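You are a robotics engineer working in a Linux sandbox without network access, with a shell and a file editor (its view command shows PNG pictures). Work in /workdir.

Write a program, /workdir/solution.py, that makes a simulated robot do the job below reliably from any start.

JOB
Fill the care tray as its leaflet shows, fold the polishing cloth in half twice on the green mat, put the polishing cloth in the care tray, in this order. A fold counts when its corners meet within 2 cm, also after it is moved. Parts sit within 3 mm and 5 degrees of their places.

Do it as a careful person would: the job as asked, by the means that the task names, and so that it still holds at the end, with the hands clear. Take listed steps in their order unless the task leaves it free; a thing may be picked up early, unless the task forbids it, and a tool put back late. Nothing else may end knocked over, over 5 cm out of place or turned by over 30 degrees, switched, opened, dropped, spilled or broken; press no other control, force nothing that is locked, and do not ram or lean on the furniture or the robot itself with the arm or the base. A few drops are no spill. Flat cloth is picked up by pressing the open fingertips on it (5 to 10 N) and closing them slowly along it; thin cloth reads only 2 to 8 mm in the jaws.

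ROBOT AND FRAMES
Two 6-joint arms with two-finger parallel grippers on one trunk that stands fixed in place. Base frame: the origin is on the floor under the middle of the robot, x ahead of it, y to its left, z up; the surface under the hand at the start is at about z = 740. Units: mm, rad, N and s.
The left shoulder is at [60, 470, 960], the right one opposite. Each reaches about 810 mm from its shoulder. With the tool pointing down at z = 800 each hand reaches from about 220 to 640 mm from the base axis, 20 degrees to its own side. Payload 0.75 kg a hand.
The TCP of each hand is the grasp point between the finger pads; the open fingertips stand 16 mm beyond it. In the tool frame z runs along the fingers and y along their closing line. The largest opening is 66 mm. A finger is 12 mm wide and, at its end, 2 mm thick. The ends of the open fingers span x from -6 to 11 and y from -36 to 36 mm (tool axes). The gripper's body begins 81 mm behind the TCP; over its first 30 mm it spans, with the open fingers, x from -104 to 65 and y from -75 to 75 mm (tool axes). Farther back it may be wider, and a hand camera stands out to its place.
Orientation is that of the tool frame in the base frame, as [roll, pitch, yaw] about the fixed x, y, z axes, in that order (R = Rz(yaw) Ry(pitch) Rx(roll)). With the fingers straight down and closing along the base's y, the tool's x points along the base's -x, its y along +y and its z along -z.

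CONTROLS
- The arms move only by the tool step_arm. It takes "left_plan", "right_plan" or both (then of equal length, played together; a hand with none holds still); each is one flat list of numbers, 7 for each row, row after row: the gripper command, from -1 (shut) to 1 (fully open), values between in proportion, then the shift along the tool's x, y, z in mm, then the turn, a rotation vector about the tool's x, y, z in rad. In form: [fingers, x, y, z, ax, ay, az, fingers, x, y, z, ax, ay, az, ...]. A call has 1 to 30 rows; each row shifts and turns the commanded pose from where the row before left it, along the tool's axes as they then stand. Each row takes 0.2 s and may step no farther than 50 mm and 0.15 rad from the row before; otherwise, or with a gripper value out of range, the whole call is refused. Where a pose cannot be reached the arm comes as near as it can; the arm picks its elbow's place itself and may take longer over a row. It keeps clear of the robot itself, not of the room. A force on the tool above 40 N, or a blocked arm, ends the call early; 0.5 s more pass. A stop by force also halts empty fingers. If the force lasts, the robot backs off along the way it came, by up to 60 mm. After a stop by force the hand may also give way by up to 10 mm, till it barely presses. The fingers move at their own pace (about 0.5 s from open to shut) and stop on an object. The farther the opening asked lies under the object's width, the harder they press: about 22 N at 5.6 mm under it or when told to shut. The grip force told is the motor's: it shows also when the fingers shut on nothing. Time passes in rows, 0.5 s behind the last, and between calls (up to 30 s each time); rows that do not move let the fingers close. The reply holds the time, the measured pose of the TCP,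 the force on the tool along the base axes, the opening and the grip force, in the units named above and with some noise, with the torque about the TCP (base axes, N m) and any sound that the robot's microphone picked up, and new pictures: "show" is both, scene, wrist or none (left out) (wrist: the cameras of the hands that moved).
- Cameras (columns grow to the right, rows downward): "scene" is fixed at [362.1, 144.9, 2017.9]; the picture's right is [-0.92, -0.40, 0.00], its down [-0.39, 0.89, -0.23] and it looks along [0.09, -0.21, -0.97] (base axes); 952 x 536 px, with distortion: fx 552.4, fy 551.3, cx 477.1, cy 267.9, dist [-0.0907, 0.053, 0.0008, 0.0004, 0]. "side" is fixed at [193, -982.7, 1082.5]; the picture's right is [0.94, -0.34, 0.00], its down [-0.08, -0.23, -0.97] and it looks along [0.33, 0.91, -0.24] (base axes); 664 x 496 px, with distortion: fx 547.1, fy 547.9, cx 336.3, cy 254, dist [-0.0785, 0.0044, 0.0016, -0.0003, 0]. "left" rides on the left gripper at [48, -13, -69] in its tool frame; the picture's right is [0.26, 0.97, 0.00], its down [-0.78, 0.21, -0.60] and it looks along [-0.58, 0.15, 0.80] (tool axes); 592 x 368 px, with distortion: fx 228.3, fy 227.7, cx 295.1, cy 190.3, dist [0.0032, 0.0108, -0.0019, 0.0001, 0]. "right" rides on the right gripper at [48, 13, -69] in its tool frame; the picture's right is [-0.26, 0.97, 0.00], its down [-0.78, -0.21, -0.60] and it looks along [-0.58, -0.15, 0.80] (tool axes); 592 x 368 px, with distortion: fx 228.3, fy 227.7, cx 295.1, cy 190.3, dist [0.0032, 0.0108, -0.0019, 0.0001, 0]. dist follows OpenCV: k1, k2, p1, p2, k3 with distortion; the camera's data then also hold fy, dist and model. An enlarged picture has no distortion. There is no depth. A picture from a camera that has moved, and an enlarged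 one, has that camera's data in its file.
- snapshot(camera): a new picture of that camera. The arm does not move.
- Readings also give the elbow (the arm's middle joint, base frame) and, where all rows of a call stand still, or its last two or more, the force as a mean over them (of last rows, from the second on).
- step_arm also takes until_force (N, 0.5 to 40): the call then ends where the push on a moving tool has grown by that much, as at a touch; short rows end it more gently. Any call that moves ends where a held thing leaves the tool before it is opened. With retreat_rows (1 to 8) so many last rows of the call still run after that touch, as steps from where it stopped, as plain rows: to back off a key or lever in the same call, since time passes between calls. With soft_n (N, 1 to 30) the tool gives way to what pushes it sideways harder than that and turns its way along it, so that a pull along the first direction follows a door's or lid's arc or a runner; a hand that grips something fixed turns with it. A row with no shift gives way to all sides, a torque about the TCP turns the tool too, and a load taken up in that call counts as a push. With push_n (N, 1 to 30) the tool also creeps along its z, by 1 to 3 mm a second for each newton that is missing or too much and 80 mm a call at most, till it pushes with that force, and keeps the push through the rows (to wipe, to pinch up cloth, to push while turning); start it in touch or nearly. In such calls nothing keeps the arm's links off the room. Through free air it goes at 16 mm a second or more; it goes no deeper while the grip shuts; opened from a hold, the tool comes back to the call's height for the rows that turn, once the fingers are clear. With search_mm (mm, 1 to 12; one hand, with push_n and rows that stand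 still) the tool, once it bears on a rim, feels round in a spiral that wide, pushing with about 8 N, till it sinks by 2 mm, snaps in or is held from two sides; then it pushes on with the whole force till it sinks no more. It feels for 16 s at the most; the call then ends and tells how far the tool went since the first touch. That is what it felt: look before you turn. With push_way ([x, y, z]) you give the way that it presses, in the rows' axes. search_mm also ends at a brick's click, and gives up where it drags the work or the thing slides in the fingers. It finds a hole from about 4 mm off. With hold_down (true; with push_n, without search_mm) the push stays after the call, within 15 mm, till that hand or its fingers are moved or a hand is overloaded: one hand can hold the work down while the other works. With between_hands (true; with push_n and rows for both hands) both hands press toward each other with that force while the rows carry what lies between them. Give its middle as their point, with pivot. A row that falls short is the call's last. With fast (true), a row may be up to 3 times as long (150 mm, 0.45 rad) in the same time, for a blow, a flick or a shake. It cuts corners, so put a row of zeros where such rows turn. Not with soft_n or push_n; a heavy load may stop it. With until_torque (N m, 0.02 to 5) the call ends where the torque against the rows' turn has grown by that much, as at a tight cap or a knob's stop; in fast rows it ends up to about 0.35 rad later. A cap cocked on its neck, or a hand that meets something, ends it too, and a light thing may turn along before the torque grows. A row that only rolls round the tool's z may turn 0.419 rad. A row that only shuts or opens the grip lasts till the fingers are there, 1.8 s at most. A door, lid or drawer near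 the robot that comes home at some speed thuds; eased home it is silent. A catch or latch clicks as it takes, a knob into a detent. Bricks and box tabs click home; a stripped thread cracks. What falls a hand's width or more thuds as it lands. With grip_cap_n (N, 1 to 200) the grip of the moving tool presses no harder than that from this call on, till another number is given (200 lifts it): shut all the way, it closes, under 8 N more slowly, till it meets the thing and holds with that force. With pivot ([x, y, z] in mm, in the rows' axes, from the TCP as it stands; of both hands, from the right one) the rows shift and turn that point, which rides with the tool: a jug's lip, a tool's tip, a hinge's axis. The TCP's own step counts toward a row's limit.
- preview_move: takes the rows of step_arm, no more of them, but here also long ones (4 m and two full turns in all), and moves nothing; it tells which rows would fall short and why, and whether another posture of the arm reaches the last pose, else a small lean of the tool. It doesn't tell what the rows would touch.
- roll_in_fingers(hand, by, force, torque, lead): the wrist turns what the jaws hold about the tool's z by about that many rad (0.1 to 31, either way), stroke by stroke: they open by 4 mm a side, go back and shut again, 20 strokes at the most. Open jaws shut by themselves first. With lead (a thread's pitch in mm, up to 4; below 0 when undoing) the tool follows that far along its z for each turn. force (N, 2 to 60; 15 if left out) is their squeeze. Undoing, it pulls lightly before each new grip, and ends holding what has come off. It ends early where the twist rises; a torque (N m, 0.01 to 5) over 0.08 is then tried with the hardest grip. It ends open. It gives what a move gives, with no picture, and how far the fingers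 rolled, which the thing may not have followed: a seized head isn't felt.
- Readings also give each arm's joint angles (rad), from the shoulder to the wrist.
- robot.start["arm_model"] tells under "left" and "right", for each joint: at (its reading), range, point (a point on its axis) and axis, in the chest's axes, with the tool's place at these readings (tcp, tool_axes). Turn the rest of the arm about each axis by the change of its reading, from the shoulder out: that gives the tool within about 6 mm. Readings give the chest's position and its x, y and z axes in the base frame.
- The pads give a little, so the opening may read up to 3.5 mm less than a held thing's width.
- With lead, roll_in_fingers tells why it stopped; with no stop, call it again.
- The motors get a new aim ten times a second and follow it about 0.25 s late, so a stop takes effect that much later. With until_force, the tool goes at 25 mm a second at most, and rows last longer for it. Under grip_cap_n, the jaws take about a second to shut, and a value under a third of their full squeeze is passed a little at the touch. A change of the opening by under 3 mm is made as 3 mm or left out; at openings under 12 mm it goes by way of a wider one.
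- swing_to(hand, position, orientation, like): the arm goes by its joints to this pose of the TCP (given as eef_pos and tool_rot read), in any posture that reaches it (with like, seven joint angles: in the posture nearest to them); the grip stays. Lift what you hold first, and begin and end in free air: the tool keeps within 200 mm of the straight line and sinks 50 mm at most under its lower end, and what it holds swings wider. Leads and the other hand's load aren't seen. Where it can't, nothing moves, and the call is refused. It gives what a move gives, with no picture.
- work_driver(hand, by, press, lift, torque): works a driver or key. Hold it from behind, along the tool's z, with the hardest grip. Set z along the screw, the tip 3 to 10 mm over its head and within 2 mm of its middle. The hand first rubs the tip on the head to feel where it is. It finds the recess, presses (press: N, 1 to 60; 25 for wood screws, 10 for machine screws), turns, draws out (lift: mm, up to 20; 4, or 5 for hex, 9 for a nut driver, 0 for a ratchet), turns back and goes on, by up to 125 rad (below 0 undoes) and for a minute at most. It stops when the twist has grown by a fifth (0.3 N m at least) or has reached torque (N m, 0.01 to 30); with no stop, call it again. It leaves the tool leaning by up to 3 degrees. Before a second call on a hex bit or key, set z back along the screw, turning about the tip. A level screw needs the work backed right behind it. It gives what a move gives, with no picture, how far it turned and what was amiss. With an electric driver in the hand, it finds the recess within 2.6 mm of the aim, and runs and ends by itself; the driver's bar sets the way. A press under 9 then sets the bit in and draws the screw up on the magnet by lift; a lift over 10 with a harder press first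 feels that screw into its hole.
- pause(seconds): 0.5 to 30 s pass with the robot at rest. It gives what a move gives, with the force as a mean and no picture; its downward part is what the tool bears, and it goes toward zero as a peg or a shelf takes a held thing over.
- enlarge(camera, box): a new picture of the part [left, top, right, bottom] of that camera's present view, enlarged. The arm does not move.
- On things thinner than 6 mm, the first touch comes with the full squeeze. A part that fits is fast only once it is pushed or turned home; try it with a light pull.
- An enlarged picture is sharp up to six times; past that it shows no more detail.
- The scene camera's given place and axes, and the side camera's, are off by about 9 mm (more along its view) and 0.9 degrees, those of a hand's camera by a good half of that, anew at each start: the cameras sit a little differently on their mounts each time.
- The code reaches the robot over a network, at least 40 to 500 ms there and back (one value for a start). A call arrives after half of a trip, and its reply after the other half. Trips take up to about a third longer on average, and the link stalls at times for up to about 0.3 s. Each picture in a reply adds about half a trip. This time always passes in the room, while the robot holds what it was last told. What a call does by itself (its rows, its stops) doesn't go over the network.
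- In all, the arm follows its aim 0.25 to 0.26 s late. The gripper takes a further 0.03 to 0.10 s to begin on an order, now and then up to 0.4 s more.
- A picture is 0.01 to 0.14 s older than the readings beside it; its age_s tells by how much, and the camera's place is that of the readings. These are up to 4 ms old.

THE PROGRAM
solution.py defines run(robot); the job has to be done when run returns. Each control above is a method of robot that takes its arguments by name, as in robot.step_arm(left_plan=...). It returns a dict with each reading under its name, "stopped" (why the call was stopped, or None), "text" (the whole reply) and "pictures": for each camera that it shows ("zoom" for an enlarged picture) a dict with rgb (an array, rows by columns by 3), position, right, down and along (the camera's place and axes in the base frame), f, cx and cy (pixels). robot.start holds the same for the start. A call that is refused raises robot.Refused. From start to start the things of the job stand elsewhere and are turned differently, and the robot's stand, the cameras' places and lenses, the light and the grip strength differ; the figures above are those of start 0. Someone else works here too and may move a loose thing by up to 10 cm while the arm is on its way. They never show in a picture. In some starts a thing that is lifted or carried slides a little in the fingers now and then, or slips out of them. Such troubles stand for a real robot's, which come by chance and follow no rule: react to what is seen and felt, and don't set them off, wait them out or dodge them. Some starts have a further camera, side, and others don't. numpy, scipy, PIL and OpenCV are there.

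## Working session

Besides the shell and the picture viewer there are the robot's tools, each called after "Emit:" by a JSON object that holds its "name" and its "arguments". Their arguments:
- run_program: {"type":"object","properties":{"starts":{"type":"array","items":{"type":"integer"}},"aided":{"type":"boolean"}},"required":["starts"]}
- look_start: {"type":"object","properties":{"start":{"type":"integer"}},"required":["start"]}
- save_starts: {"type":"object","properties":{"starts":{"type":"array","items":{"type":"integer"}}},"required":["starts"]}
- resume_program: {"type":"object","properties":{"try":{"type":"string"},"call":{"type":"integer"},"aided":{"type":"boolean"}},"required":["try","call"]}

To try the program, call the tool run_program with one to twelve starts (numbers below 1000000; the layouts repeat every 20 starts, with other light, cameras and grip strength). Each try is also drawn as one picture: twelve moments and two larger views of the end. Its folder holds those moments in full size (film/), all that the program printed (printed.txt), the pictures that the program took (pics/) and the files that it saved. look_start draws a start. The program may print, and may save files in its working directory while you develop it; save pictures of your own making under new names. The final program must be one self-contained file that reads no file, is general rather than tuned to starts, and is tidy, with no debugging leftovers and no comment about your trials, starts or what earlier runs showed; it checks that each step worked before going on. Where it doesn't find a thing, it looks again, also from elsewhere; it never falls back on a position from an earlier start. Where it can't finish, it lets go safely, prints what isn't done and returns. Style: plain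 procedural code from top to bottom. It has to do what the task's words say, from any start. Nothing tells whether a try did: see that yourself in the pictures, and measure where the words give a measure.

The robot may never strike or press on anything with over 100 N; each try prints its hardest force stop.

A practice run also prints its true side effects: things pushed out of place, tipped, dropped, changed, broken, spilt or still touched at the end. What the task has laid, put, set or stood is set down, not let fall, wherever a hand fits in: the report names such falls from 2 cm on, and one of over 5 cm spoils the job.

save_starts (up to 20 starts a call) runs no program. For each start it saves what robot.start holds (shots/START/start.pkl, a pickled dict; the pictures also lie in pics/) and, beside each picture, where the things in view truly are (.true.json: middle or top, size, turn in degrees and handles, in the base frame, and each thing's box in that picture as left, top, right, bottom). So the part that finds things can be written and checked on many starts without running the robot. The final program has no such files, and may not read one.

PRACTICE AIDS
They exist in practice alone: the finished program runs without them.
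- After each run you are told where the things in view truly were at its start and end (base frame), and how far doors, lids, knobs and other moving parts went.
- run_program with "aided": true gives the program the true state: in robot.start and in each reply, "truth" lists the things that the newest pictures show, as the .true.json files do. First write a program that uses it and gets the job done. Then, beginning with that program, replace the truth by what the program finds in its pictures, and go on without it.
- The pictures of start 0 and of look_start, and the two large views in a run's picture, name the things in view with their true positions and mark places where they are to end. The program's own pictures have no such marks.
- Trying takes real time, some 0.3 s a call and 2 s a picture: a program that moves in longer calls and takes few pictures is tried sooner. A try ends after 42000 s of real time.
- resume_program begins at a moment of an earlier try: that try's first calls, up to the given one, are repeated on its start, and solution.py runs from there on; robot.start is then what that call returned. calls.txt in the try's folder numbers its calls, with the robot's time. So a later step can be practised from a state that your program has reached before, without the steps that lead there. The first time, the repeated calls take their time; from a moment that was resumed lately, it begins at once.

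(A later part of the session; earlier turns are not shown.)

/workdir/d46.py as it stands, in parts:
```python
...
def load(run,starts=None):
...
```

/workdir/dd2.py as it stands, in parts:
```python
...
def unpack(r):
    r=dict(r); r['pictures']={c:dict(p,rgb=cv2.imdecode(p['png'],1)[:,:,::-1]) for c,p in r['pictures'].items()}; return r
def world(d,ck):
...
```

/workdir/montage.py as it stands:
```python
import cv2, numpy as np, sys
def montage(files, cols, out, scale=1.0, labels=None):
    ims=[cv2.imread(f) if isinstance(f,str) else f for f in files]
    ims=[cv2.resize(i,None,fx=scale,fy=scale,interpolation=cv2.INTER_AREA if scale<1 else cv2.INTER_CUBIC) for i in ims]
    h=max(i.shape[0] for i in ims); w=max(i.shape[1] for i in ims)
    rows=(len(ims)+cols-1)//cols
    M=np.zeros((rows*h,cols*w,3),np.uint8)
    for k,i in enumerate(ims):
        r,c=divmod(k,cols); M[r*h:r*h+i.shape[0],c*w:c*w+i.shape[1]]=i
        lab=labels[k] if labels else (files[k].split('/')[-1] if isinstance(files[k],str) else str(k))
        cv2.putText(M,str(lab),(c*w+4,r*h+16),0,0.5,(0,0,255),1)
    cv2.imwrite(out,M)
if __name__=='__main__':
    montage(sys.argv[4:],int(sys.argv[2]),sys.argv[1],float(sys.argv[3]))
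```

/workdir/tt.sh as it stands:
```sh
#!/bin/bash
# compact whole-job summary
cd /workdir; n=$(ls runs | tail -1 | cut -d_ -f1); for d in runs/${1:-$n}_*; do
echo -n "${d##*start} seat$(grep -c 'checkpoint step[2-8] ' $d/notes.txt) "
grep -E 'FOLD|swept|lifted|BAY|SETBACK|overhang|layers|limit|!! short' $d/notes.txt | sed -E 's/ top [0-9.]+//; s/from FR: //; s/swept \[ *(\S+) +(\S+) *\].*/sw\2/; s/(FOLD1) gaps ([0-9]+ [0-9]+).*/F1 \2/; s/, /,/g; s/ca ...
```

Emit:
{"name": "run_program", "arguments": {"starts": [512,513,514,515,516,517,518,519,520,521,523,527], "aided": true}}

```text
start 512: the program ran to its end; ended at 864 s after 417 calls; force stops 0; side effects: none; picture: runs/116_start512/film.png
truly, at the start (base frame, mm): polish tin middle [421.0, 244.0, 758.0], turned 155.0 degrees; oil bottle middle [331.0, 229.0, 784.0], turned -67.0 degrees; wax brush middle [479.0, 377.0, 781.0], turned -111.0 degrees; beech touch up pen middle [500.0, 220.0, 792.0], turned -90.0 degrees; white touch up pen middle [500.0, 300.0, 792.0], turned -90.0 degrees; beech filler stick middle [665.0, 277.0, 770.0], turned -81.0 degrees; white filler stick middle [698.0, 192.0, 770.0], turned -148.0 degrees; polishing cloth middle [475.0, -19.0, 744.0], its own corners [[323.0, 108.0, 743.0], [340.0, -169.0, 743.0], [626.0, -137.0, 743.0], [611.0, 118.0, 743.0]], 94% lying open; green mat top [470.0, -15.0, 742.0], turned -90.0 degrees; care tray top [526.0, -320.0, 744.0], turned -90.0 degrees; small drawer box middle [570.0, 580.0, 762.0], turned -90.0 degrees; care tray middle [470.0, -320.0, 755.0], turned -90.0 degrees
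truly, at the end (base frame, mm): polish tin middle [347.0, -256.0, 764.0], turned 101.0 degrees; oil bottle middle [396.0, -300.0, 790.0], turned -111.0 degrees; wax brush middle [332.0, -318.0, 787.0], turned 161.0 degrees; beech touch up pen middle [399.0, -357.0, 794.0], turned -130.0 degrees; white touch up pen middle [400.0, -401.0, 794.0], turned -154.0 degrees; beech filler stick middle [344.0, -357.0, 776.0], turned -89.0 degrees; white filler stick middle [344.0, -402.0, 776.0], turned 90.0 degrees; polishing cloth middle [529.0, -333.0, 748.0], its own corners [[590.0, -399.0, 751.0], [595.0, -402.0, 746.0], [591.0, -406.0, 747.0], [588.0, -404.0, 749.0]], 26% lying open; green mat top [470.0, -15.0, 742.0], turned -90.0 degrees; care tray top [526.0, -321.0, 744.0], turned -90.0 degrees; riser side middle [365.0, -630.0, 780.0], turned 90.0 degrees; riser divider middle [435.0, -630.0, 780.0], turned 90.0 degrees; riser side middle [505.0, -630.0, 780.0], turned 90.0 degrees; care tray middle [470.0, -321.0, 755.0], turned -90.0 degrees; small drawer box middle [570.0, 580.0, 762.0], turned -90.0 degrees
Trying again: the beech stick did not go into its hole.
The parts and the folded cloth are in the tray.
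cpu 61.8

start 513: the program ran to its end; ended at 894 s after 419 calls; force stops 0; side effects: none; picture: runs/116_start513/film.png
truly, at the start (base frame, mm): polish tin middle [644.0, 268.0, 758.0], turned -165.0 degrees; oil bottle middle [691.0, 182.0, 784.0], turned -3.0 degrees; wax brush middle [467.0, 283.0, 781.0], turned -112.0 degrees; beech touch up pen middle [550.0, 220.0, 792.0], turned -90.0 degrees; white touch up pen middle [550.0, 300.0, 792.0], turned -90.0 degrees; beech filler stick middle [400.0, 352.0, 770.0], turned -49.0 degrees; white filler stick middle [613.0, 350.0, 770.0], turned -53.0 degrees; polishing cloth middle [528.0, -30.0, 744.0], its own corners [[375.0, 96.0, 743.0], [394.0, -181.0, 743.0], [679.0, -148.0, 743.0], [664.0, 108.0, 743.0]], 94% lying open; green mat top [520.0, -15.0, 742.0], turned -90.0 degrees; care tray top [576.0, -320.0, 744.0], turned -90.0 degrees; care tray middle [520.0, -320.0, 755.0], turned -90.0 degrees; small drawer box middle [620.0, 580.0, 762.0], turned -90.0 degrees
truly, at the end (base frame, mm): polish tin middle [398.0, -254.0, 764.0], turned -175.0 degrees; oil bottle middle [446.0, -301.0, 790.0], turned -83.0 degrees; wax brush middle [383.0, -317.0, 787.0], turned 174.0 degrees; beech touch up pen middle [450.0, -355.0, 794.0], turned -132.0 degrees; white touch up pen middle [450.0, -401.0, 794.0], turned -128.0 degrees; beech filler stick middle [394.0, -357.0, 776.0], turned -90.0 degrees; white filler stick middle [395.0, -400.0, 776.0], turned -90.0 degrees; polishing cloth middle [570.0, -335.0, 748.0], its own corners [[635.0, -400.0, 752.0], [631.0, -406.0, 745.0], [632.0, -408.0, 747.0], [634.0, -406.0, 750.0]], 26% lying open; green mat top [520.0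, -15.0, 742.0], turned -90.0 degrees; care tray top [576.0, -321.0, 744.0], turned -90.0 degrees; riser side middle [415.0, -630.0, 780.0], turned 90.0 degrees; riser divider middle [485.0, -630.0, 780.0], turned 90.0 degrees; riser side middle [555.0, -630.0, 780.0], turned 90.0 degrees; care tray middle [520.0, -321.0, 755.0], turned -90.0 degrees; small drawer box middle [620.0, 580.0, 762.0], turned -90.0 degrees
Trying again: the white stick did not go into its hole.
The parts and the folded cloth are in the tray.
cpu 60.4

start 514: the program ran to its end; ended at 779 s after 358 calls; force stops 0; side effects: none; picture: runs/116_start514/film.png
truly, at the start (base frame, mm): polish tin middle [573.0, 430.0, 758.0], turned -13.0 degrees; oil bottle middle [645.0, 304.0, 784.0], turned -62.0 degrees; wax brush middle [320.0, 343.0, 781.0], turned 25.0 degrees; beech touch up pen middle [500.0, 270.0, 792.0], turned -90.0 degrees; white touch up pen middle [500.0, 350.0, 792.0], turned -90.0 degrees; beech filler stick middle [429.0, 344.0, 770.0], turned -62.0 degrees; white filler stick middle [435.0, 264.0, 770.0], turned -61.0 degrees; polishing cloth middle [485.0, 64.0, 744.0], its own corners [[332.0, 190.0, 743.0], [351.0, -87.0, 743.0], [636.0, -54.0, 743.0], [621.0, 202.0, 743.0]], 94% lying open; green mat top [470.0, 35.0, 742.0], turned -90.0 degrees; care tray top [526.0, -270.0, 744.0], turned -90.0 degrees; care tray middle [470.0, -270.0, 755.0], turned -90.0 degrees
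truly, at the end (base frame, mm): polish tin middle [347.0, -205.0, 764.0], turned -67.0 degrees; oil bottle middle [397.0, -250.0, 790.0], turned -120.0 degrees; wax brush middle [333.0, -266.0, 787.0], turned -27.0 degrees; beech touch up pen middle [400.0, -306.0, 794.0], turned -125.0 degrees; white touch up pen middle [400.0, -351.0, 794.0], turned -122.0 degrees; beech filler stick middle [345.0, -307.0, 776.0], turned -89.0 degrees; white filler stick middle [345.0, -350.0, 776.0], turned -92.0 degrees; polishing cloth middle [520.0, -283.0, 748.0], its own corners [[586.0, -349.0, 751.0], [585.0, -343.0, 745.0], [587.0, -354.0, 746.0], [587.0, -350.0, 749.0]], 26% lying open; green mat top [470.0, 35.0, 742.0], turned -90.0 degrees; care tray top [526.0, -270.0, 744.0], turned -90.0 degrees; riser side middle [365.0, -580.0, 780.0], turned 90.0 degrees; riser divider middle [435.0, -580.0, 780.0], turned 90.0 degrees; riser side middle [505.0, -580.0, 780.0], turned 90.0 degrees; small drawer box middle [570.0, 630.0, 762.0], turned -90.0 degrees; care tray middle [470.0, -270.0, 755.0], turned -90.0 degrees
The parts and the folded cloth are in the tray.
cpu 48.3

start 515: the program ran to its end; ended at 751 s after 376 calls; force stops 0; side effects: none; picture: runs/116_start515/film.png
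truly, at the start (base frame, mm): polish tin middle [390.0, 294.0, 758.0], turned 108.0 degrees; oil bottle middle [647.0, 421.0, 784.0], turned -108.0 degrees; wax brush middle [400.0, 411.0, 781.0], turned 1.0 degrees; beech touch up pen middle [550.0, 270.0, 792.0], turned -90.0 degrees; white touch up pen middle [550.0, 350.0, 792.0], turned -90.0 degrees; beech filler stick middle [559.0, 443.0, 770.0], turned -35.0 degrees; white filler stick middle [465.0, 431.0, 770.0], turned -3.0 degrees; polishing cloth middle [518.0, 74.0, 744.0], its own corners [[364.0, 198.0, 743.0], [387.0, -79.0, 743.0], [671.0, -41.0, 743.0], [651.0, 214.0, 743.0]], 94% lying open; green mat top [520.0, 35.0, 742.0], turned -90.0 degrees; care tray top [576.0, -270.0, 744.0], turned -90.0 degrees; care tray middle [520.0, -270.0, 755.0], turned -90.0 degrees
truly, at the end (base frame, mm): polish tin middle [397.0, -205.0, 764.0], turned 101.0 degrees; oil bottle middle [445.0, -249.0, 790.0], turned 160.0 degrees; wax brush middle [381.0, -268.0, 787.0], turned -103.0 degrees; beech touch up pen middle [450.0, -306.0, 794.0], turned -132.0 degrees; white touch up pen middle [449.0, -350.0, 794.0], turned -132.0 degrees; beech filler stick middle [394.0, -306.0, 776.0], turned -89.0 degrees; white filler stick middle [395.0, -350.0, 776.0], turned -90.0 degrees; polishing cloth middle [572.0, -286.0, 748.0], its own corners [[638.0, -349.0, 752.0], [641.0, -353.0, 745.0], [640.0, -355.0, 746.0], [636.0, -354.0, 750.0]], 27% lying open; green mat top [520.0, 35.0, 742.0], turned -90.0 degrees; care tray top [575.0, -270.0, 744.0], turned -90.0 degrees; riser side middle [415.0, -580.0, 780.0], turned 90.0 degrees; riser divider middle [485.0, -580.0, 780.0], turned 90.0 degrees;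 riser side middle [555.0, -580.0, 780.0], turned 90.0 degrees; small drawer box middle [620.0, 630.0, 762.0], turned -90.0 degrees
The parts and the folded cloth are in the tray.
cpu 50.0

start 516: the program ran to its end; ended at 759 s after 350 calls; force stops 0; side effects: none; picture: runs/116_start516/film.png
truly, at the start (base frame, mm): polish tin middle [367.0, 372.0, 758.0], turned 59.0 degrees; oil bottle middle [636.0, 325.0, 784.0], turned 17.0 degrees; wax brush middle [593.0, 218.0, 781.0], turned -108.0 degrees; beech touch up pen middle [500.0, 220.0, 792.0], turned -90.0 degrees; white touch up pen middle [500.0, 300.0, 792.0], turned -90.0 degrees; beech filler stick middle [320.0, 290.0, 770.0], turned 153.0 degrees; white filler stick middle [435.0, 239.0, 770.0], turned 122.0 degrees; polishing cloth middle [474.0, -17.0, 744.0], its own corners [[310.0, 94.0, 743.0], [356.0, -180.0, 743.0], [636.0, -119.0, 743.0], [595.0, 133.0, 743.0]], 94% lying open; green mat top [470.0, -15.0, 742.0], turned -90.0 degrees; care tray top [526.0, -320.0, 744.0], turned -90.0 degrees; care tray middle [470.0, -320.0, 755.0], turned -90.0 degrees; small drawer box middle [570.0, 580.0, 762.0], turned -90.0 degrees
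truly, at the end (base frame, mm): polish tin middle [348.0, -255.0, 764.0], turned 6.0 degrees; oil bottle middle [395.0, -300.0, 790.0], turned -63.0 degrees; wax brush middle [332.0, -315.0, 787.0], turned -159.0 degrees; beech touch up pen middle [400.0, -355.0, 794.0], turned -133.0 degrees; white touch up pen middle [400.0, -401.0, 794.0], turned -124.0 degrees; beech filler stick middle [345.0, -356.0, 776.0], turned 90.0 degrees; white filler stick middle [344.0, -401.0, 776.0], turned 89.0 degrees; polishing cloth middle [525.0, -328.0, 748.0], its own corners [[595.0, -394.0, 759.0], [595.0, -387.0, 745.0], [595.0, -389.0, 747.0], [593.0, -402.0, 748.0]], 27% lying open; green mat top [470.0, -15.0, 742.0], turned -90.0 degrees; care tray top [526.0, -320.0, 744.0], turned -90.0 degrees; riser side middle [365.0, -630.0, 780.0], turned 90.0 degrees; riser divider middle [435.0, -630.0, 780.0], turned 90.0 degrees; riser side middle [505.0, -630.0, 780.0], turned 90.0 degrees; care tray middle [470.0, -320.0, 755.0], turned -90.0 degrees; small drawer box middle [570.0, 580.0, 762.0], turned -90.0 degrees
The parts and the folded cloth are in the tray.
cpu 46.9

start 517: the program ran to its end; ended at 751 s after 341 calls; force stops 0; side effects: none; picture: runs/116_start517/film.png
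truly, at the start (base frame, mm): polish tin middle [586.0, 193.0, 758.0], turned 14.0 degrees; oil bottle middle [493.0, 372.0, 784.0], turned 22.0 degrees; wax brush middle [314.0, 228.0, 781.0], turned 89.0 degrees; beech touch up pen middle [500.0, 220.0, 792.0], turned -90.0 degrees; white touch up pen middle [500.0, 300.0, 792.0], turned -90.0 degrees; beech filler stick middle [328.0, 274.0, 770.0], turned 31.0 degrees; white filler stick middle [617.0, 317.0, 770.0], turned -164.0 degrees; polishing cloth middle [460.0, -15.0, 744.0], its own corners [[307.0, 110.0, 743.0], [327.0, -166.0, 743.0], [612.0, -132.0, 743.0], [595.0, 123.0, 743.0]], 94% lying open; green mat top [470.0, -15.0, 742.0], turned -90.0 degrees; care tray top [526.0, -320.0, 744.0], turned -90.0 degrees; care tray middle [470.0, -320.0, 755.0], turned -90.0 degrees; small drawer box middle [570.0, 580.0, 762.0], turned -90.0 degrees
truly, at the end (base frame, mm): polish tin middle [347.0, -256.0, 764.0], turned -7.0 degrees; oil bottle middle [396.0, -301.0, 790.0], turned -53.0 degrees; wax brush middle [331.0, -318.0, 787.0], turned 66.0 degrees; beech touch up pen middle [400.0, -356.0, 794.0], turned -109.0 degrees; white touch up pen middle [400.0, -401.0, 794.0], turned -117.0 degrees; beech filler stick middle [344.0, -357.0, 776.0], turned 90.0 degrees; white filler stick middle [345.0, -401.0, 776.0], turned 89.0 degrees; polishing cloth middle [524.0, -332.0, 748.0], its own corners [[591.0, -396.0, 752.0], [589.0, -401.0, 745.0], [589.0, -403.0, 747.0], [590.0, -399.0, 751.0]], 27% lying open; green mat top [470.0, -15.0, 742.0], turned -90.0 degrees; care tray top [526.0, -321.0, 744.0], turned -90.0 degrees; riser side middle [365.0, -630.0, 780.0], turned 90.0 degrees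; riser divider middle [435.0, -630.0, 780.0], turned 90.0 degrees; riser side middle [505.0, -630.0, 780.0], turned 90.0 degrees; care tray middle [470.0, -321.0, 755.0], turned -90.0 degrees; small drawer box middle [570.0, 580.0, 762.0], turned -90.0 degrees
The parts and the folded cloth are in the tray.
cpu 49.1

start 518: the program ran to its end; ended at 739 s after 378 calls; force stops 0; side effects: none; picture: runs/116_start518/film.png
truly, at the start (base frame, mm): polish tin middle [388.0, 251.0, 758.0], turned -76.0 degrees; oil bottle middle [571.0, 280.0, 784.0], turned 42.0 degrees; wax brush middle [352.0, 336.0, 781.0], turned -122.0 degrees; beech touch up pen middle [500.0, 220.0, 792.0], turned -90.0 degrees; white touch up pen middle [500.0, 300.0, 792.0], turned -90.0 degrees; beech filler stick middle [466.0, 256.0, 770.0], turned 161.0 degrees; white filler stick middle [566.0, 382.0, 770.0], turned -94.0 degrees; polishing cloth middle [467.0, 8.0, 744.0], its own corners [[305.0, 122.0, 743.0], [346.0, -153.0, 743.0], [627.0, -97.0, 743.0], [591.0, 156.0, 743.0]], 94% lying open; green mat top [470.0, -15.0, 742.0], turned -90.0 degrees; care tray top [526.0, -320.0, 744.0], turned -90.0 degrees; care tray middle [470.0, -320.0, 755.0], turned -90.0 degrees
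truly, at the end (base frame, mm): polish tin middle [348.0, -255.0, 764.0], turned -110.0 degrees; oil bottle middle [397.0, -300.0, 790.0], turned 51.0 degrees; wax brush middle [332.0, -315.0, 787.0], turned 162.0 degrees; beech touch up pen middle [401.0, -355.0, 794.0], turned -128.0 degrees; white touch up pen middle [401.0, -400.0, 794.0], turned -127.0 degrees; beech filler stick middle [345.0, -357.0, 776.0], turned 90.0 degrees; white filler stick middle [345.0, -401.0, 776.0], turned -90.0 degrees; polishing cloth middle [521.0, -336.0, 748.0], its own corners [[589.0, -400.0, 757.0], [583.0, -404.0, 745.0], [586.0, -409.0, 747.0], [586.0, -407.0, 749.0]], 26% lying open; green mat top [470.0, -15.0, 742.0], turned -90.0 degrees; care tray top [526.0, -320.0, 744.0], turned -90.0 degrees; riser side middle [365.0, -630.0, 780.0], turned 90.0 degrees; riser divider middle [435.0, -630.0, 780.0], turned 90.0 degrees; riser side middle [505.0, -630.0, 780.0], turned 90.0 degrees; small drawer box middle [570.0, 580.0, 762.0], turned -90.0 degrees; care tray middle [470.0, -320.0, 755.0], turned -90.0 degrees
Trying again: the oil bottle slipped out of the right hand.
The parts and the folded cloth are in the tray.
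cpu 57.7

start 519: the program ran to its end; ended at 712 s after 342 calls; force stops 0; side effects: none; picture: runs/116_start519/film.png
truly, at the start (base frame, mm): polish tin middle [300.0, 336.0, 758.0], turned -161.0 degrees; oil bottle middle [398.0, 210.0, 784.0], turned 29.0 degrees; wax brush middle [608.0, 234.0, 781.0], turned -42.0 degrees; beech touch up pen middle [500.0, 220.0, 792.0], turned -90.0 degrees; white touch up pen middle [500.0, 300.0, 792.0], turned -90.0 degrees; beech filler stick middle [388.0, 344.0, 770.0], turned -55.0 degrees; white filler stick middle [283.0, 258.0, 770.0], turned 85.0 degrees; polishing cloth middle [479.0, -24.0, 744.0], its own corners [[330.0, 107.0, 743.0], [341.0, -171.0, 743.0], [627.0, -146.0, 743.0], [619.0, 110.0, 743.0]], 95% lying open; green mat top [470.0, -15.0, 742.0], turned -90.0 degrees; care tray top [526.0, -320.0, 744.0], turned -90.0 degrees; small drawer box middle [570.0, 580.0, 762.0], turned -90.0 degrees; care tray middle [470.0, -320.0, 755.0], turned -90.0 degrees
truly, at the end (base frame, mm): polish tin middle [348.0, -254.0, 764.0], turned -178.0 degrees; oil bottle middle [396.0, -300.0, 790.0], turned -12.0 degrees; wax brush middle [333.0, -316.0, 787.0], turned -122.0 degrees; beech touch up pen middle [399.0, -356.0, 794.0], turned -136.0 degrees; white touch up pen middle [399.0, -401.0, 794.0], turned -142.0 degrees; beech filler stick middle [345.0, -355.0, 776.0], turned -90.0 degrees; white filler stick middle [345.0, -400.0, 776.0], turned 89.0 degrees; polishing cloth middle [520.0, -334.0, 749.0], its own corners [[590.0, -395.0, 752.0], [585.0, -402.0, 745.0], [588.0, -403.0, 747.0], [587.0, -401.0, 749.0]], 26% lying open; green mat top [470.0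, -15.0, 742.0], turned -90.0 degrees; care tray top [526.0, -320.0, 744.0], turned -90.0 degrees; riser side middle [365.0, -630.0, 780.0], turned 90.0 degrees; riser divider middle [435.0, -630.0, 780.0], turned 90.0 degrees; riser side middle [505.0, -630.0, 780.0], turned 90.0 degrees; care tray middle [470.0, -320.0, 755.0], turned -90.0 degrees; small drawer box middle [570.0, 580.0, 762.0], turned -90.0 degrees
The parts and the folded cloth are in the tray.
cpu 52.8

start 520: the program ran to its end; ended at 839 s after 375 calls; force stops 0; side effects: none; picture: runs/116_start520/film.png
truly, at the start (base frame, mm): polish tin middle [408.0, 77.0, 759.0], turned 51.0 degrees; oil bottle middle [417.0, 250.0, 784.0], turned 156.0 degrees; wax brush middle [477.0, 109.0, 781.0], turned 90.0 degrees; beech touch up pen middle [550.0, 120.0, 792.0], turned -90.0 degrees; white touch up pen middle [550.0, 200.0, 792.0], turned -90.0 degrees; beech filler stick middle [453.0, 163.0, 770.0], turned -42.0 degrees; white filler stick middle [630.0, 123.0, 770.0], turned 21.0 degrees; polishing cloth middle [532.0, -113.0, 744.0], its own corners [[380.0, 14.0, 743.0], [397.0, -263.0, 743.0], [683.0, -231.0, 743.0], [668.0, 24.0, 743.0]], 94% lying open; green mat top [520.0, -115.0, 742.0], turned -90.0 degrees; care tray top [576.0, -420.0, 744.0], turned -90.0 degrees; care tray middle [520.0, -420.0, 755.0], turned -90.0 degrees; small drawer box middle [620.0, 480.0, 762.0], turned -90.0 degrees
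truly, at the end (base frame, mm): polish tin middle [395.0, -354.0, 764.0], turned -63.0 degrees; oil bottle middle [444.0, -401.0, 790.0], turned 100.0 degrees; wax brush middle [381.0, -417.0, 787.0], turned 41.0 degrees; beech touch up pen middle [447.0, -455.0, 794.0], turned -120.0 degrees; white touch up pen middle [447.0, -500.0, 794.0], turned -129.0 degrees; beech filler stick middle [392.0, -456.0, 776.0], turned -90.0 degrees; white filler stick middle [393.0, -500.0, 776.0], turned -91.0 degrees; polishing cloth middle [568.0, -414.0, 753.0], its own corners [[646.0, -485.0, 750.0], [644.0, -320.0, 774.0], [627.0, -507.0, 745.0], [642.0, -494.0, 748.0]], 32% lying open; green mat top [520.0, -115.0, 742.0], turned -90.0 degrees; care tray top [574.0, -421.0, 744.0], turned -90.0 degrees; riser side middle [415.0, -730.0, 780.0], turned 90.0 degrees; riser divider middle [485.0, -730.0, 780.0], turned 90.0 degrees; care tray middle [518.0, -421.0, 755.0], turned -90.0 degrees; riser side middle [555.0, -730.0, 780.0], turned 90.0 degrees
Trying again: the right hand did not get the cloth.
The parts and the folded cloth are in the tray.
cpu 54.7

start 521: the program ran to its end; ended at 803 s after 339 calls; force stops 0; side effects: none; picture: runs/116_start521/film.png
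truly, at the start (base frame, mm): polish tin middle [390.0, 226.0, 758.0], turned -56.0 degrees; oil bottle middle [627.0, 172.0, 784.0], turned 140.0 degrees; wax brush middle [643.0, 236.0, 781.0], turned -105.0 degrees; beech touch up pen middle [500.0, 170.0, 792.0], turned -90.0 degrees; white touch up pen middle [500.0, 250.0, 792.0], turned -90.0 degrees; beech filler stick middle [301.0, 187.0, 770.0], turned 121.0 degrees; white filler stick middle [412.0, 150.0, 770.0], turned -106.0 degrees; polishing cloth middle [482.0, -29.0, 744.0], its own corners [[330.0, 98.0, 743.0], [348.0, -179.0, 743.0], [633.0, -147.0, 743.0], [618.0, 108.0, 743.0]], 94% lying open; green mat top [470.0, -65.0, 742.0], turned -90.0 degrees; care tray top [526.0, -370.0, 744.0], turned -90.0 degrees; care tray middle [470.0, -370.0, 755.0], turned -90.0 degrees; small drawer box middle [570.0, 530.0, 762.0], turned -90.0 degrees
truly, at the end (base frame, mm): polish tin middle [347.0, -305.0, 764.0], turned -76.0 degrees; oil bottle middle [396.0, -351.0, 790.0], turned 61.0 degrees; wax brush middle [331.0, -366.0, 787.0], turned 145.0 degrees; beech touch up pen middle [399.0, -406.0, 794.0], turned -126.0 degrees; white touch up pen middle [399.0, -451.0, 794.0], turned -132.0 degrees; beech filler stick middle [344.0, -407.0, 776.0], turned 90.0 degrees; white filler stick middle [345.0, -450.0, 776.0], turned -90.0 degrees; polishing cloth middle [523.0, -385.0, 750.0], its own corners [[591.0, -445.0, 756.0], [589.0, -455.0, 746.0], [586.0, -456.0, 748.0], [588.0, -452.0, 756.0]], 26% lying open; green mat top [470.0, -65.0, 742.0], turned -90.0 degrees; care tray top [526.0, -370.0, 744.0], turned -90.0 degrees; riser side middle [365.0, -680.0, 780.0], turned 90.0 degrees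; riser divider middle [435.0, -680.0, 780.0], turned 90.0 degrees; riser side middle [505.0, -680.0, 780.0], turned 90.0 degrees; care tray middle [470.0, -370.0, 755.0], turned -90.0 degrees; small drawer box middle [570.0, 530.0, 762.0], turned -90.0 degrees
The parts and the folded cloth are in the tray.
cpu 49.6

start 523: the program ran to its end; ended at 701 s after 357 calls; force stops 0; side effects: none; picture: runs/116_start523/film.png
truly, at the start (base frame, mm): polish tin middle [368.0, 330.0, 758.0], turned -145.0 degrees; oil bottle middle [591.0, 291.0, 784.0], turned 178.0 degrees; wax brush middle [396.0, 414.0, 781.0], turned 82.0 degrees; beech touch up pen middle [500.0, 270.0, 792.0], turned -90.0 degrees; white touch up pen middle [500.0, 350.0, 792.0], turned -90.0 degrees; beech filler stick middle [426.0, 256.0, 770.0], turned -60.0 degrees; white filler stick middle [314.0, 255.0, 770.0], turned 44.0 degrees; polishing cloth middle [479.0, 44.0, 744.0], its own corners [[339.0, 185.0, 743.0], [331.0, -93.0, 743.0], [618.0, -88.0, 743.0], [627.0, 168.0, 743.0]], 94% lying open; green mat top [470.0, 35.0, 742.0], turned -90.0 degrees; care tray top [526.0, -270.0, 744.0], turned -90.0 degrees; care tray middle [470.0, -270.0, 755.0], turned -90.0 degrees
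truly, at the end (base frame, mm): polish tin middle [348.0, -204.0, 764.0], turned 159.0 degrees; oil bottle middle [396.0, -249.0, 790.0], turned 123.0 degrees; wax brush middle [332.0, -265.0, 787.0], turned -5.0 degrees; beech touch up pen middle [400.0, -304.0, 794.0], turned -141.0 degrees; white touch up pen middle [401.0, -350.0, 794.0], turned -151.0 degrees; beech filler stick middle [345.0, -306.0, 776.0], turned -90.0 degrees; white filler stick middle [345.0, -351.0, 776.0], turned 90.0 degrees; polishing cloth middle [529.0, -277.0, 748.0], its own corners [[591.0, -343.0, 751.0], [592.0, -346.0, 745.0], [592.0, -350.0, 747.0], [594.0, -346.0, 750.0]], 26% lying open; green mat top [470.0, 35.0, 742.0], turned -90.0 degrees; care tray top [526.0, -270.0, 744.0], turned -90.0 degrees; riser side middle [365.0, -580.0, 780.0], turned 90.0 degrees; riser divider middle [435.0, -580.0, 780.0], turned 90.0 degrees; riser side middle [505.0, -580.0, 780.0], turned 90.0 degrees; small drawer box middle [570.0, 630.0, 762.0], turned -90.0 degrees; care tray middle [470.0, -270.0, 755.0], turned -90.0 degrees
Trying again: the beech stick does not sit in its hole.
The parts and the folded cloth are in the tray.
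cpu 51.8

start 527: the program ran to its end; ended at 726 s after 341 calls; force stops 0; side effects: none; picture: runs/116_start527/film.png
truly, at the start (base frame, mm): polish tin middle [297.0, 352.0, 758.0], turned -122.0 degrees; oil bottle middle [494.0, 353.0, 784.0], turned -66.0 degrees; wax brush middle [673.0, 273.0, 781.0], turned -173.0 degrees; beech touch up pen middle [450.0, 270.0, 792.0], turned -90.0 degrees; white touch up pen middle [450.0, 350.0, 792.0], turned -90.0 degrees; beech filler stick middle [375.0, 408.0, 770.0], turned 78.0 degrees; white filler stick middle [295.0, 229.0, 770.0], turned 102.0 degrees; polishing cloth middle [425.0, 51.0, 744.0], its own corners [[266.0, 169.0, 743.0], [299.0, -106.0, 743.0], [582.0, -58.0, 743.0], [553.0, 196.0, 743.0]], 94% lying open; green mat top [420.0, 35.0, 742.0], turned -90.0 degrees; care tray top [476.0, -270.0, 744.0], turned -90.0 degrees; care tray middle [420.0, -270.0, 755.0], turned -90.0 degrees; small drawer box middle [520.0, 630.0, 762.0], turned -90.0 degrees
truly, at the end (base frame, mm): polish tin middle [298.0, -204.0, 764.0], turned -135.0 degrees; oil bottle middle [347.0, -250.0, 790.0], turned -144.0 degrees; wax brush middle [282.0, -267.0, 787.0], turned 105.0 degrees; beech touch up pen middle [350.0, -305.0, 794.0], turned -144.0 degrees; white touch up pen middle [351.0, -351.0, 794.0], turned -123.0 degrees; beech filler stick middle [295.0, -307.0, 776.0], turned 91.0 degrees; white filler stick middle [295.0, -350.0, 776.0], turned 89.0 degrees; polishing cloth middle [474.0, -288.0, 748.0], its own corners [[539.0, -354.0, 752.0], [530.0, -362.0, 745.0], [535.0, -363.0, 747.0], [534.0, -361.0, 750.0]], 26% lying open; green mat top [420.0, 35.0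, 742.0], turned -90.0 degrees; care tray top [476.0, -270.0, 744.0], turned -90.0 degrees; riser side middle [315.0, -580.0, 780.0], turned 90.0 degrees; riser divider middle [385.0, -580.0, 780.0], turned 90.0 degrees; riser side middle [455.0, -580.0, 780.0], turned 90.0 degrees; small drawer box middle [520.0, 630.0, 762.0], turned -90.0 degrees; care tray middle [420.0, -270.0, 755.0], turned -90.0 degrees; riser back middle [615.0, -660.0, 780.0], turned -90.0 degrees
The parts and the folded cloth are in the tray.
cpu 48.9
```

```bash
cd /workdir; ./tt.sh
```

```text
512 seat7 !beech stick did not go into its hole 261 SHORT F1 2 2 sw34.7 l4.5 30 F1 2 3 F2 14 [0,-2,-2] [-8,5,7] [-6,0,3] sh[ 0. -5.] ap 10.2 | oh -2.1 sw39.7 l4.0 29 BAY 8 [4,4,-1] [-1,7,4] [-3,2,2] 
513 seat7 !white stick did not go into its hole 298 F1 2 3 sw32.2 l4.6 31 F1 2 4 F2 15 [-1,-5,-2] [-8,3,8] [-6,-2,4] sh[ 0. -7.] ap 12.1 | oh -1.6 sw35.7 l4.5 31 BAY 10 [-1,2,-2] [3,8,5] [2,2,3] 
514 seat7  SHORT F1 2 4 sw30.6 l4.9 28 F1 2 3 F2 16 [-2,0,-2] [-7,10,9] [-6,6,4] sh[ 0. -5.] ap 13.4 F2 sq16 16 [-2,0,-2] [-11,1,11] [-9,-2,5] sh[1. 0.] ap 11.9 | oh -1.8 sw40. l3.5 28 BAY 11 [-2,11,-1] [-1,5,5] [0,4,3] 
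515 seat7 F1 2 4 sw36.9 l4.8 33 F1 2 2 F2 17 [0,-1,-2] [-4,10,10] [-4,5,4] sh[ 0. -11.] ap 16.0 F2 sq16 16 [1,1,-2] [-9,1,11] [-7,-2,5] sh[ 1. -1.] ap 10.0 | oh -1.7 sw37.2 l7.0 21 BAY 9 [1,2,-1] [-2,6,6] [-4,1,4] 
516 seat7 F1 2 2 sw39.4 l4.8 24 F1 29 2 F2 24 [-1,-1,-2] [-2,16,15] [-5,1,3] sh[ 0. -10.] ap 21.3 F2 sq16 19 [0,-1,-2] [-9,2,15] [-12,-11,3] sh[ 0. -0.] ap 12.7 | oh -1.3 sw34.1 l3.7 15 BAY 16 [0,2,-2] [0,-5,12] [-2,-13,1] 
517 seat7 F1 2 2 sw35.5 l6.7 10 F1 3 2 F2 15 [-1,-2,-1] [-5,9,8] [-5,5,6] sh[ 0. -9.] ap 12.9 | oh -1.3 sw37.6 l4.2 22 BAY 9 [0,2,-2] [2,7,5] [1,4,4] 
518 seat7 !oil bottle slipped out of the right hand 132 SHORT SHORT SHORT SHORT F1 2 2 sw31.2 l5.4 20 F1 30 2 F2 23 [0,-1,-2] [-1,15,15] [-6,0,3] sh[ 0. -9.] ap 20.3 F2 sq16 21 [0,-1,-2] [-4,8,16] [-6,-2,2] sh[0. 0.] ap 13.1 | oh -0.7 sw39.4 l3.9 20 BAY 14 [-3,5,-2] [3,9,10] [0,2,2] 
519 seat7 F1 1 3 sw35.8 l4.5 33 F1 3 2 F2 14 [-2,-1,-1] [-6,6,11] [-6,0,4] sh[ 0. -3.] ap 9.5 | oh -0.5 sw34.5 l8.4 32 BAY 11 [-3,1,-2] [2,8,5] [-1,2,2] 
520 seat7 F1 1 2 sw31.8 l5.1 24 F2 23 [0,0,-2] [6,20,7] [6,16,4] sh[ 0. -18.] ap 21.0 F2 sq16 20 [4,12,-2] [8,16,9] [8,14,5] sh[ 0. -8.] ap 17.8 F2 sq18 15 [4,13,-2] [7,9,9] [7,7,6] sh[ 0. -2.] ap 4.5 | oh -0.7 sw30.5 !right hand did not get the cloth 352 | oh -0.7 sw27.6 l3.5 19 BAY 190 [18,187,29] [19,22,5] [15,13,3] 
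521 seat7 F1 2 2 sw33.6 l4.6 33 F1 5 3 F2 13 [0,-2,-2] [-1,8,6] [-4,-3,3] sh[ 0. -4.] ap 10.3 | oh -1.0 sw37.3 l5.9 33 BAY 14 [3,1,-2] [5,11,8] [2,4,8] 
523 seat7 !beech stick does not sit in its hole 232 SHORT F1 3 3 sw32.3 l4.8 33 F1 2 2 F2 17 [1,1,-2] [-4,10,11] [-2,6,5] sh[ 0. -5.] ap 12.5 | oh -1.9 sw36.5 l4.0 33 BAY 8 [0,4,-2] [-1,7,4] [2,4,3] 
527 seat7 F1 3 2 sw33. l4.8 33 F1 6 3 F2 13 [0,-2,-2] [-4,7,7] [-7,-1,4] sh[ 0. -4.] ap 10.2 | oh -2.3 sw37.5 l3.9 33 BAY 14 [-5,1,-2] [4,9,5] [-1,2,3] 
```

```bash
cd /workdir; sed -n '/fold 2:/,$p' runs/116_start520/notes.txt | cut -c1-170; for s in 516 518; do sed -n '/fold 2:/,/carry/p' runs/116_start$s/notes.txt | cut -c1-170; done; ls runs/116_start520 runs/116_start520/film | head -40
```

```text
fold 2: right lean 24 tilt 0 pull 0 length 289
   outside 0
   land right [-2.1 -0.4]
   felt [-14.1  38.9] [7.2 5.9] 11.0
   jog 0.9 [ 0.6 36. ] [ 5.  10.3] 5.4
   step 32 [-28.    3.7] [0.7] 0.7
   step 29 [-23.8   2.9] [0.7] 0.7
   step 25 [-20.6   2.8] [0.6] 0.7
   step 22 [-16.7   3. ] [1.] 1.1
   step 18 [-14.   3.] [1.5] 1.6
   step 15 [-13.2   1. ] [3.3] 3.4
   swept [17.6 31.8] [5.2 8.5] 6.9
   closed 14.6 2
   weak 7.0 4.7
   shut 5.3 24
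   lifted 5.1 24
   laid [ 2.  1. -2.] 5.1
   cloth [[-167, -3], [-168, -144], [-27, -144], [-23, -2]] area 211
FOLD2 worst 23 from FR: NR [0, 0, -2] NL [6, 20, 7] FL [6, 16, 4] top 762.0
checkpoint step11 after call 311
   cloth [[-167, -3], [-168, -144], [-27, -144], [-23, -2]] area 211
   corner [[0, 20], [-6, 0], [-6, 0], [0, 16]]
   layers [ 0.   21.05] 17.0 overhang 0 shift [  0. -18.] apart 21.0
   drawn [  0. -18.] [-0.5 -9.2 -0.3] z 5.2
   drawn [  0. -18.] [  0.  -18.9  -0.2] z 5.2
   cloth [[-154, -5], [-172, -145], [-33, -166], [-10, -26]] area 213
FOLD2 sq16 worst 20 from FR: NR [4, 12, -2] NL [8, 16, 9] FL [8, 14, 5] top 760.0
   corner [[-2, 18], [-5, 13], [-7, 1], [-1, 16]]
   layers [ 0.25 17.8 ] 0 overhang 0 shift [ 0. -8.] apart 17.8
   drawn [-0. -8.] [ 0.6 -3.  -1.7] z 6.7
   drawn [-0. -8.] [-0.5 -7.9 -1.7] z 6.7
   cloth [[-154, -11], [-173, -145], [-27, -165], [-14, -24]] area 212
FOLD2 sq18 worst 15 from FR: NR [4, 13, -2] NL [7, 9, 9] FL [7, 7, 6] top 760.0
   corner [[-2, 10], [-5, 14], [-8, 1], [-2, 8]]
   layers [ 0.   10.05] 7.2 overhang 5.5 shift [ 0. -2.] apart 4.5
checkpoint step12 after call 337
   cloth [[-154, -11], [-173, -145], [-27, -165], [-13, -25]] area 212
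   tray [ 1.63 -0.05  0.18]
carry: lean 0.0 overhang -0.7
   outside 0
   land right [-2.1  0.9]
   felt [-9.  42.8] [3.5 4.1] 4.9
   jog 3.2 [ 6.2 44.1] [0.8 7. ] 7.0
   !! 348 stopped in row 13 (right hand): the held thing left the tool; the commanded pose is now the measured one
   swept [16.9 30.5] [2.1 7.7] 0.1
   closed 14.7 1
   weak 10.9 22.3
   shut 10.7 24
SETBACK the right hand did not get the cloth 352
   cloth [[-155, -16], [-162, -154], [-26, -166], [-13, -24]] area 208
   tray [-0.06  0.04  0.  ]
carry: lean 0.0 overhang -0.7
   outside 0
   land right [-2.2  0. ]
   felt [-9.9 41.6] [3.9 4.2] 5.2
   jog 3.1 [ 2.3 40.4] [1.1 7. ] 6.1
   !! 363 stopped in row 14 (right hand): the held thing left the tool; the commanded pose is now the measured one
   swept [15.6 27.6] [1.5 5. ] 3.5
   closed 12.5 0
   weak 3.8 7.5
   shut 3.5 18
   lifted 3.5 19
   tray [-0.36  0.19 -0.09]
   over 3.5
   cloth [[-33, -264], [-9, -398], [121, -380], [129, -214]] area 242
BAY worst 190 from FR: NR [18, 187, 29] NL [19, 22, 5] FL [15, 13, 3] top 797.0
   hull in bay [[-90.0, 47.0], [-63.0, -92.0], [69.0, -73.0], [70.0, 101.0]]
checkpoint step13 after call 375
fold 2: left lean 0 tilt 6 pull 90 length 289
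   outside 0
   land left [-0.5 -1.3]
   felt [-10.7  40.6] [3.  2.3] 12.3
   jog 1.1 [-2.1 34.2] [1.2 6.7] 12.8
   step 32 [-127.4  -96.1] [1.1] 0.9
   step 29 [-124.3  -96.1] [0.8] 0.9
   step 25 [-120.7  -95.9] [0.8] 0.9
   step 22 [-117.1  -96.1] [1.2] 1.3
   step 18 [-113.4  -95.5] [1.8] 1.8
   step 15 [-109.1  -94.5] [3.7] 3.6
   swept [24.9 39.4] [1.3 5. ] 12.2
   closed 15.0 0
   weak 6.5 5.1
   shut 4.8 24
   lifted 4.8 24
   cloth [[-169, 81], [-170, -50], [-28, -51], [-26, 80]] area 191
   pulled [-10.  83.   0.] yaw -90.3 taut 261.4
FOLD1 gaps 29 2 [9, -28, 0] [-1, -1, -2] top 759.0
   laid [ 1.  0. -0.] 4.8
   cloth [[-169, 92], [-171, -49], [-28, -50], [-26, 93]] area 210
FOLD2 worst 24 from FR: NR [-1, -1, -2] NL [-2, 16, 15] FL [-5, 1, 3] top 761.0
checkpoint step11 after call 313
   cloth [[-169, 92], [-171, -49], [-28, -50], [-26, 93]] area 210
   corner [[-2, 17], [-1, 0], [0, 1], [-5, 2]]
   layers [ 0.25 21.3 ] 0 overhang 0 shift [  0. -10.] apart 21.3
   drawn [ -0. -10.] [-4.5 -8.7 -0.6] z 5.2
   cloth [[-167, 93], [-179, -44], [-40, -62], [-24, 82]] area 214
FOLD2 sq16 worst 19 from FR: NR [0, -1, -2] NL [-9, 2, 15] FL [-12, -11, 3] top 763.0
   corner [[-9, 14], [0, 11], [0, 12], [-12, 1]]
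   layers [-6.75 16.3 ] 0 overhang 6.8 shift [ 0. -0.] apart 12.7
checkpoint step12 after call 327
   cloth [[-167, 93], [-179, -44], [-40, -62], [-24, 82]] area 214
   tray [ 0.68 -0.15  0.06]
carry: lean 0.0 overhang -1.3
fold 2: left lean 0 tilt 6 pull 90 length 288
   outside 0
   land left [-1.6 -4. ]
   land left [2.2 1.6]
   felt [-14.2  37. ] [2.9 1.8] 6.8
   jog 0.9 [-3.1 32.2] [0.9 6.2] -0.2
   step 32 [-133.6 -103. ] [0.7] 0.7
   step 29 [-130.2 -102.9] [0.6] 0.7
   step 25 [-127.6 -103. ] [0.6] 0.7
   step 22 [-123.5 -102.8] [0.9] 1.1
   step 18 [-120.3 -103.3] [1.4] 1.6
   step 15 [-120.1 -106.1] [3.4] 3.4
   swept [17.2 31.2] [0.5 3.8] 14.9
   closed 14.4 1
   weak 6.6 6.7
   shut 5.4 20
   lifted 5.4 20
   cloth [[-169, 83], [-172, -45], [-32, -47], [-26, 81]] area 186
   pulled [-14.  86.   0.] yaw -90.9 taut 264.8
FOLD1 gaps 30 2 [7, -29, 0] [0, 0, -2] top 759.0
   laid [ 1.  1. -0.] 5.1
   cloth [[-168, 99], [-172, -45], [-31, -47], [-26, 98]] area 211
FOLD2 worst 23 from FR: NR [0, -1, -2] NL [-1, 15, 15] FL [-6, 0, 3] top 761.0
checkpoint step11 after call 335
   cloth [[-168, 99], [-174, -44], [-31, -47], [-26, 98]] area 211
   corner [[-2, 18], [-1, 2], [-1, 3], [-7, 3]]
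   layers [-5.5  19.55] 0 overhang 0 shift [ 0. -9.] apart 20.3
   drawn [-0. -9.] [-2.5 -5.8 -0.2] z 4.6
   drawn [-0. -9.] [-2.7 -7.2 -0.1] z 4.6
   cloth [[-166, 98], [-175, -44], [-34, -52], [-21, 88]] area 211
FOLD2 sq16 worst 21 from FR: NR [0, -1, -2] NL [-4, 8, 16] FL [-6, -2, 2] top 761.0
   corner [[-6, 10], [-1, 2], [-2, 3], [-7, 0]]
   layers [-8.25 11.8 ] 0 overhang 6.1 shift [0. 0.] apart 13.1
checkpoint step12 after call 350
   cloth [[-166, 98], [-175, -44], [-34, -52], [-21, 88]] area 211
   tray [ 0.6  -0.33  0.06]
carry: lean 0.0 overhang -0.7
runs/116_start520:
calls.txt
ckpt_step1.pkl
ckpt_step10.pkl
ckpt_step11.pkl
ckpt_step12.pkl
ckpt_step13.pkl
ckpt_step2.pkl
ckpt_step3.pkl
ckpt_step4.pkl
ckpt_step5.pkl
ckpt_step6.pkl
ckpt_step7.pkl
ckpt_step8.pkl
ckpt_step9.pkl
corn.pkl
film
film.png
log.pkl
notes.txt
pics
printed.txt
solution.py

runs/116_start520/film:
00_0s.png
01_25s.png
02_82s.png
03_131s.png
04_192s.png
05_273s.png
06_429s.png
07_569s.png
08_641s.png
09_699s.png
10_790s.png
11_839s.png
```

```bash
cd /workdir; cat dd2.py | head -30; cat > d97.py <<'EOF'
import sys,pickle,cv2,numpy as np
from montage import montage
ims=[];lab=[]
for a in sys.argv[2:]:
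    d,k0,k1=a.split(':'); L=pickle.load(open(f"runs/{d.replace('_','_start')}/log.pkl",'rb'))
    for k in range(int(k0),min(int(k1)+1,len(L))):
        if L[k][0]!='enlarge': continue
        for c,p in L[k][2]['pictures'].items():
            im=cv2.imdecode(p['png'],1); s=min(480/im.shape[1],300/im.shape[0]); ims.append(cv2.resize(im,None,fx=s,fy=s,interpolation=cv2.INTER_AREA)); lab.append(f"{d[-3:]} {k} {L[k][1]['camera']}")
montage(ims,int(sys.argv[1]),'v/a.png',labels=lab); print(len(ims))
EOF
python3 d97.py 4 116_520:305:400
```

```text
import pickle,glob,sys,numpy as np,cv2
from montage import montage
np.set_printoptions(precision=2,suppress=True,linewidth=200)
exec(''.join(open(f).read() for f in sorted(glob.glob('s[0-8]_*.py'))))

_make_view = make_view
def make_view(picture, name):
    v = _make_view(picture, name); v.rgb = np.ascontiguousarray(picture["rgb"][:, :, :3]); return v
note=print; _state=lambda *a:''
def unpack(r):
    r=dict(r); r['pictures']={c:dict(p,rgb=cv2.imdecode(p['png'],1)[:,:,::-1]) for c,p in r['pictures'].items()}; return r
def world(d,ck):
    L=pickle.load(open(f'runs/{d}/log.pkl','rb')); w=SimpleNamespace(**pickle.load(open(f'runs/{d}/ckpt_{ck}.pkl','rb'))); w.reading=[r for n,kw,r in L[:w.calls0+1] if 'left_eef_pos' in r][-1]; [vars(v).setdefault('size',np.array(v.hidden.shape[::-1])) for v in w.lenses.values()]; return L,w
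def at(w,L,k):
    "make the next look() return call k"
    w.reading=[r for n,kw,r in L[:k] if 'left_eef_pos' in r][-1]; w.robot=SimpleNamespace(enlarge=lambda **kw:unpack(L[k][2]),snapshot=lambda **kw:unpack(L[k][2]),log=[])
def truth(r): return {t['name'].replace('touch up ','').replace('filler ','')+('_top' if 'top' in t else ''):t for t in r.get('truth',[])}
def draw(w,view,name,pose,im=None,col=(0,0,255)):
    im=view.rgb[:,:,::-1].copy() if im is None else im
    for p in project(view,carry(pose,visible_outline(w,view,name,pose)[:,0])): cv2.circle(im,tuple(int(v) for v in p),1,col,-1)
    return im
15
```

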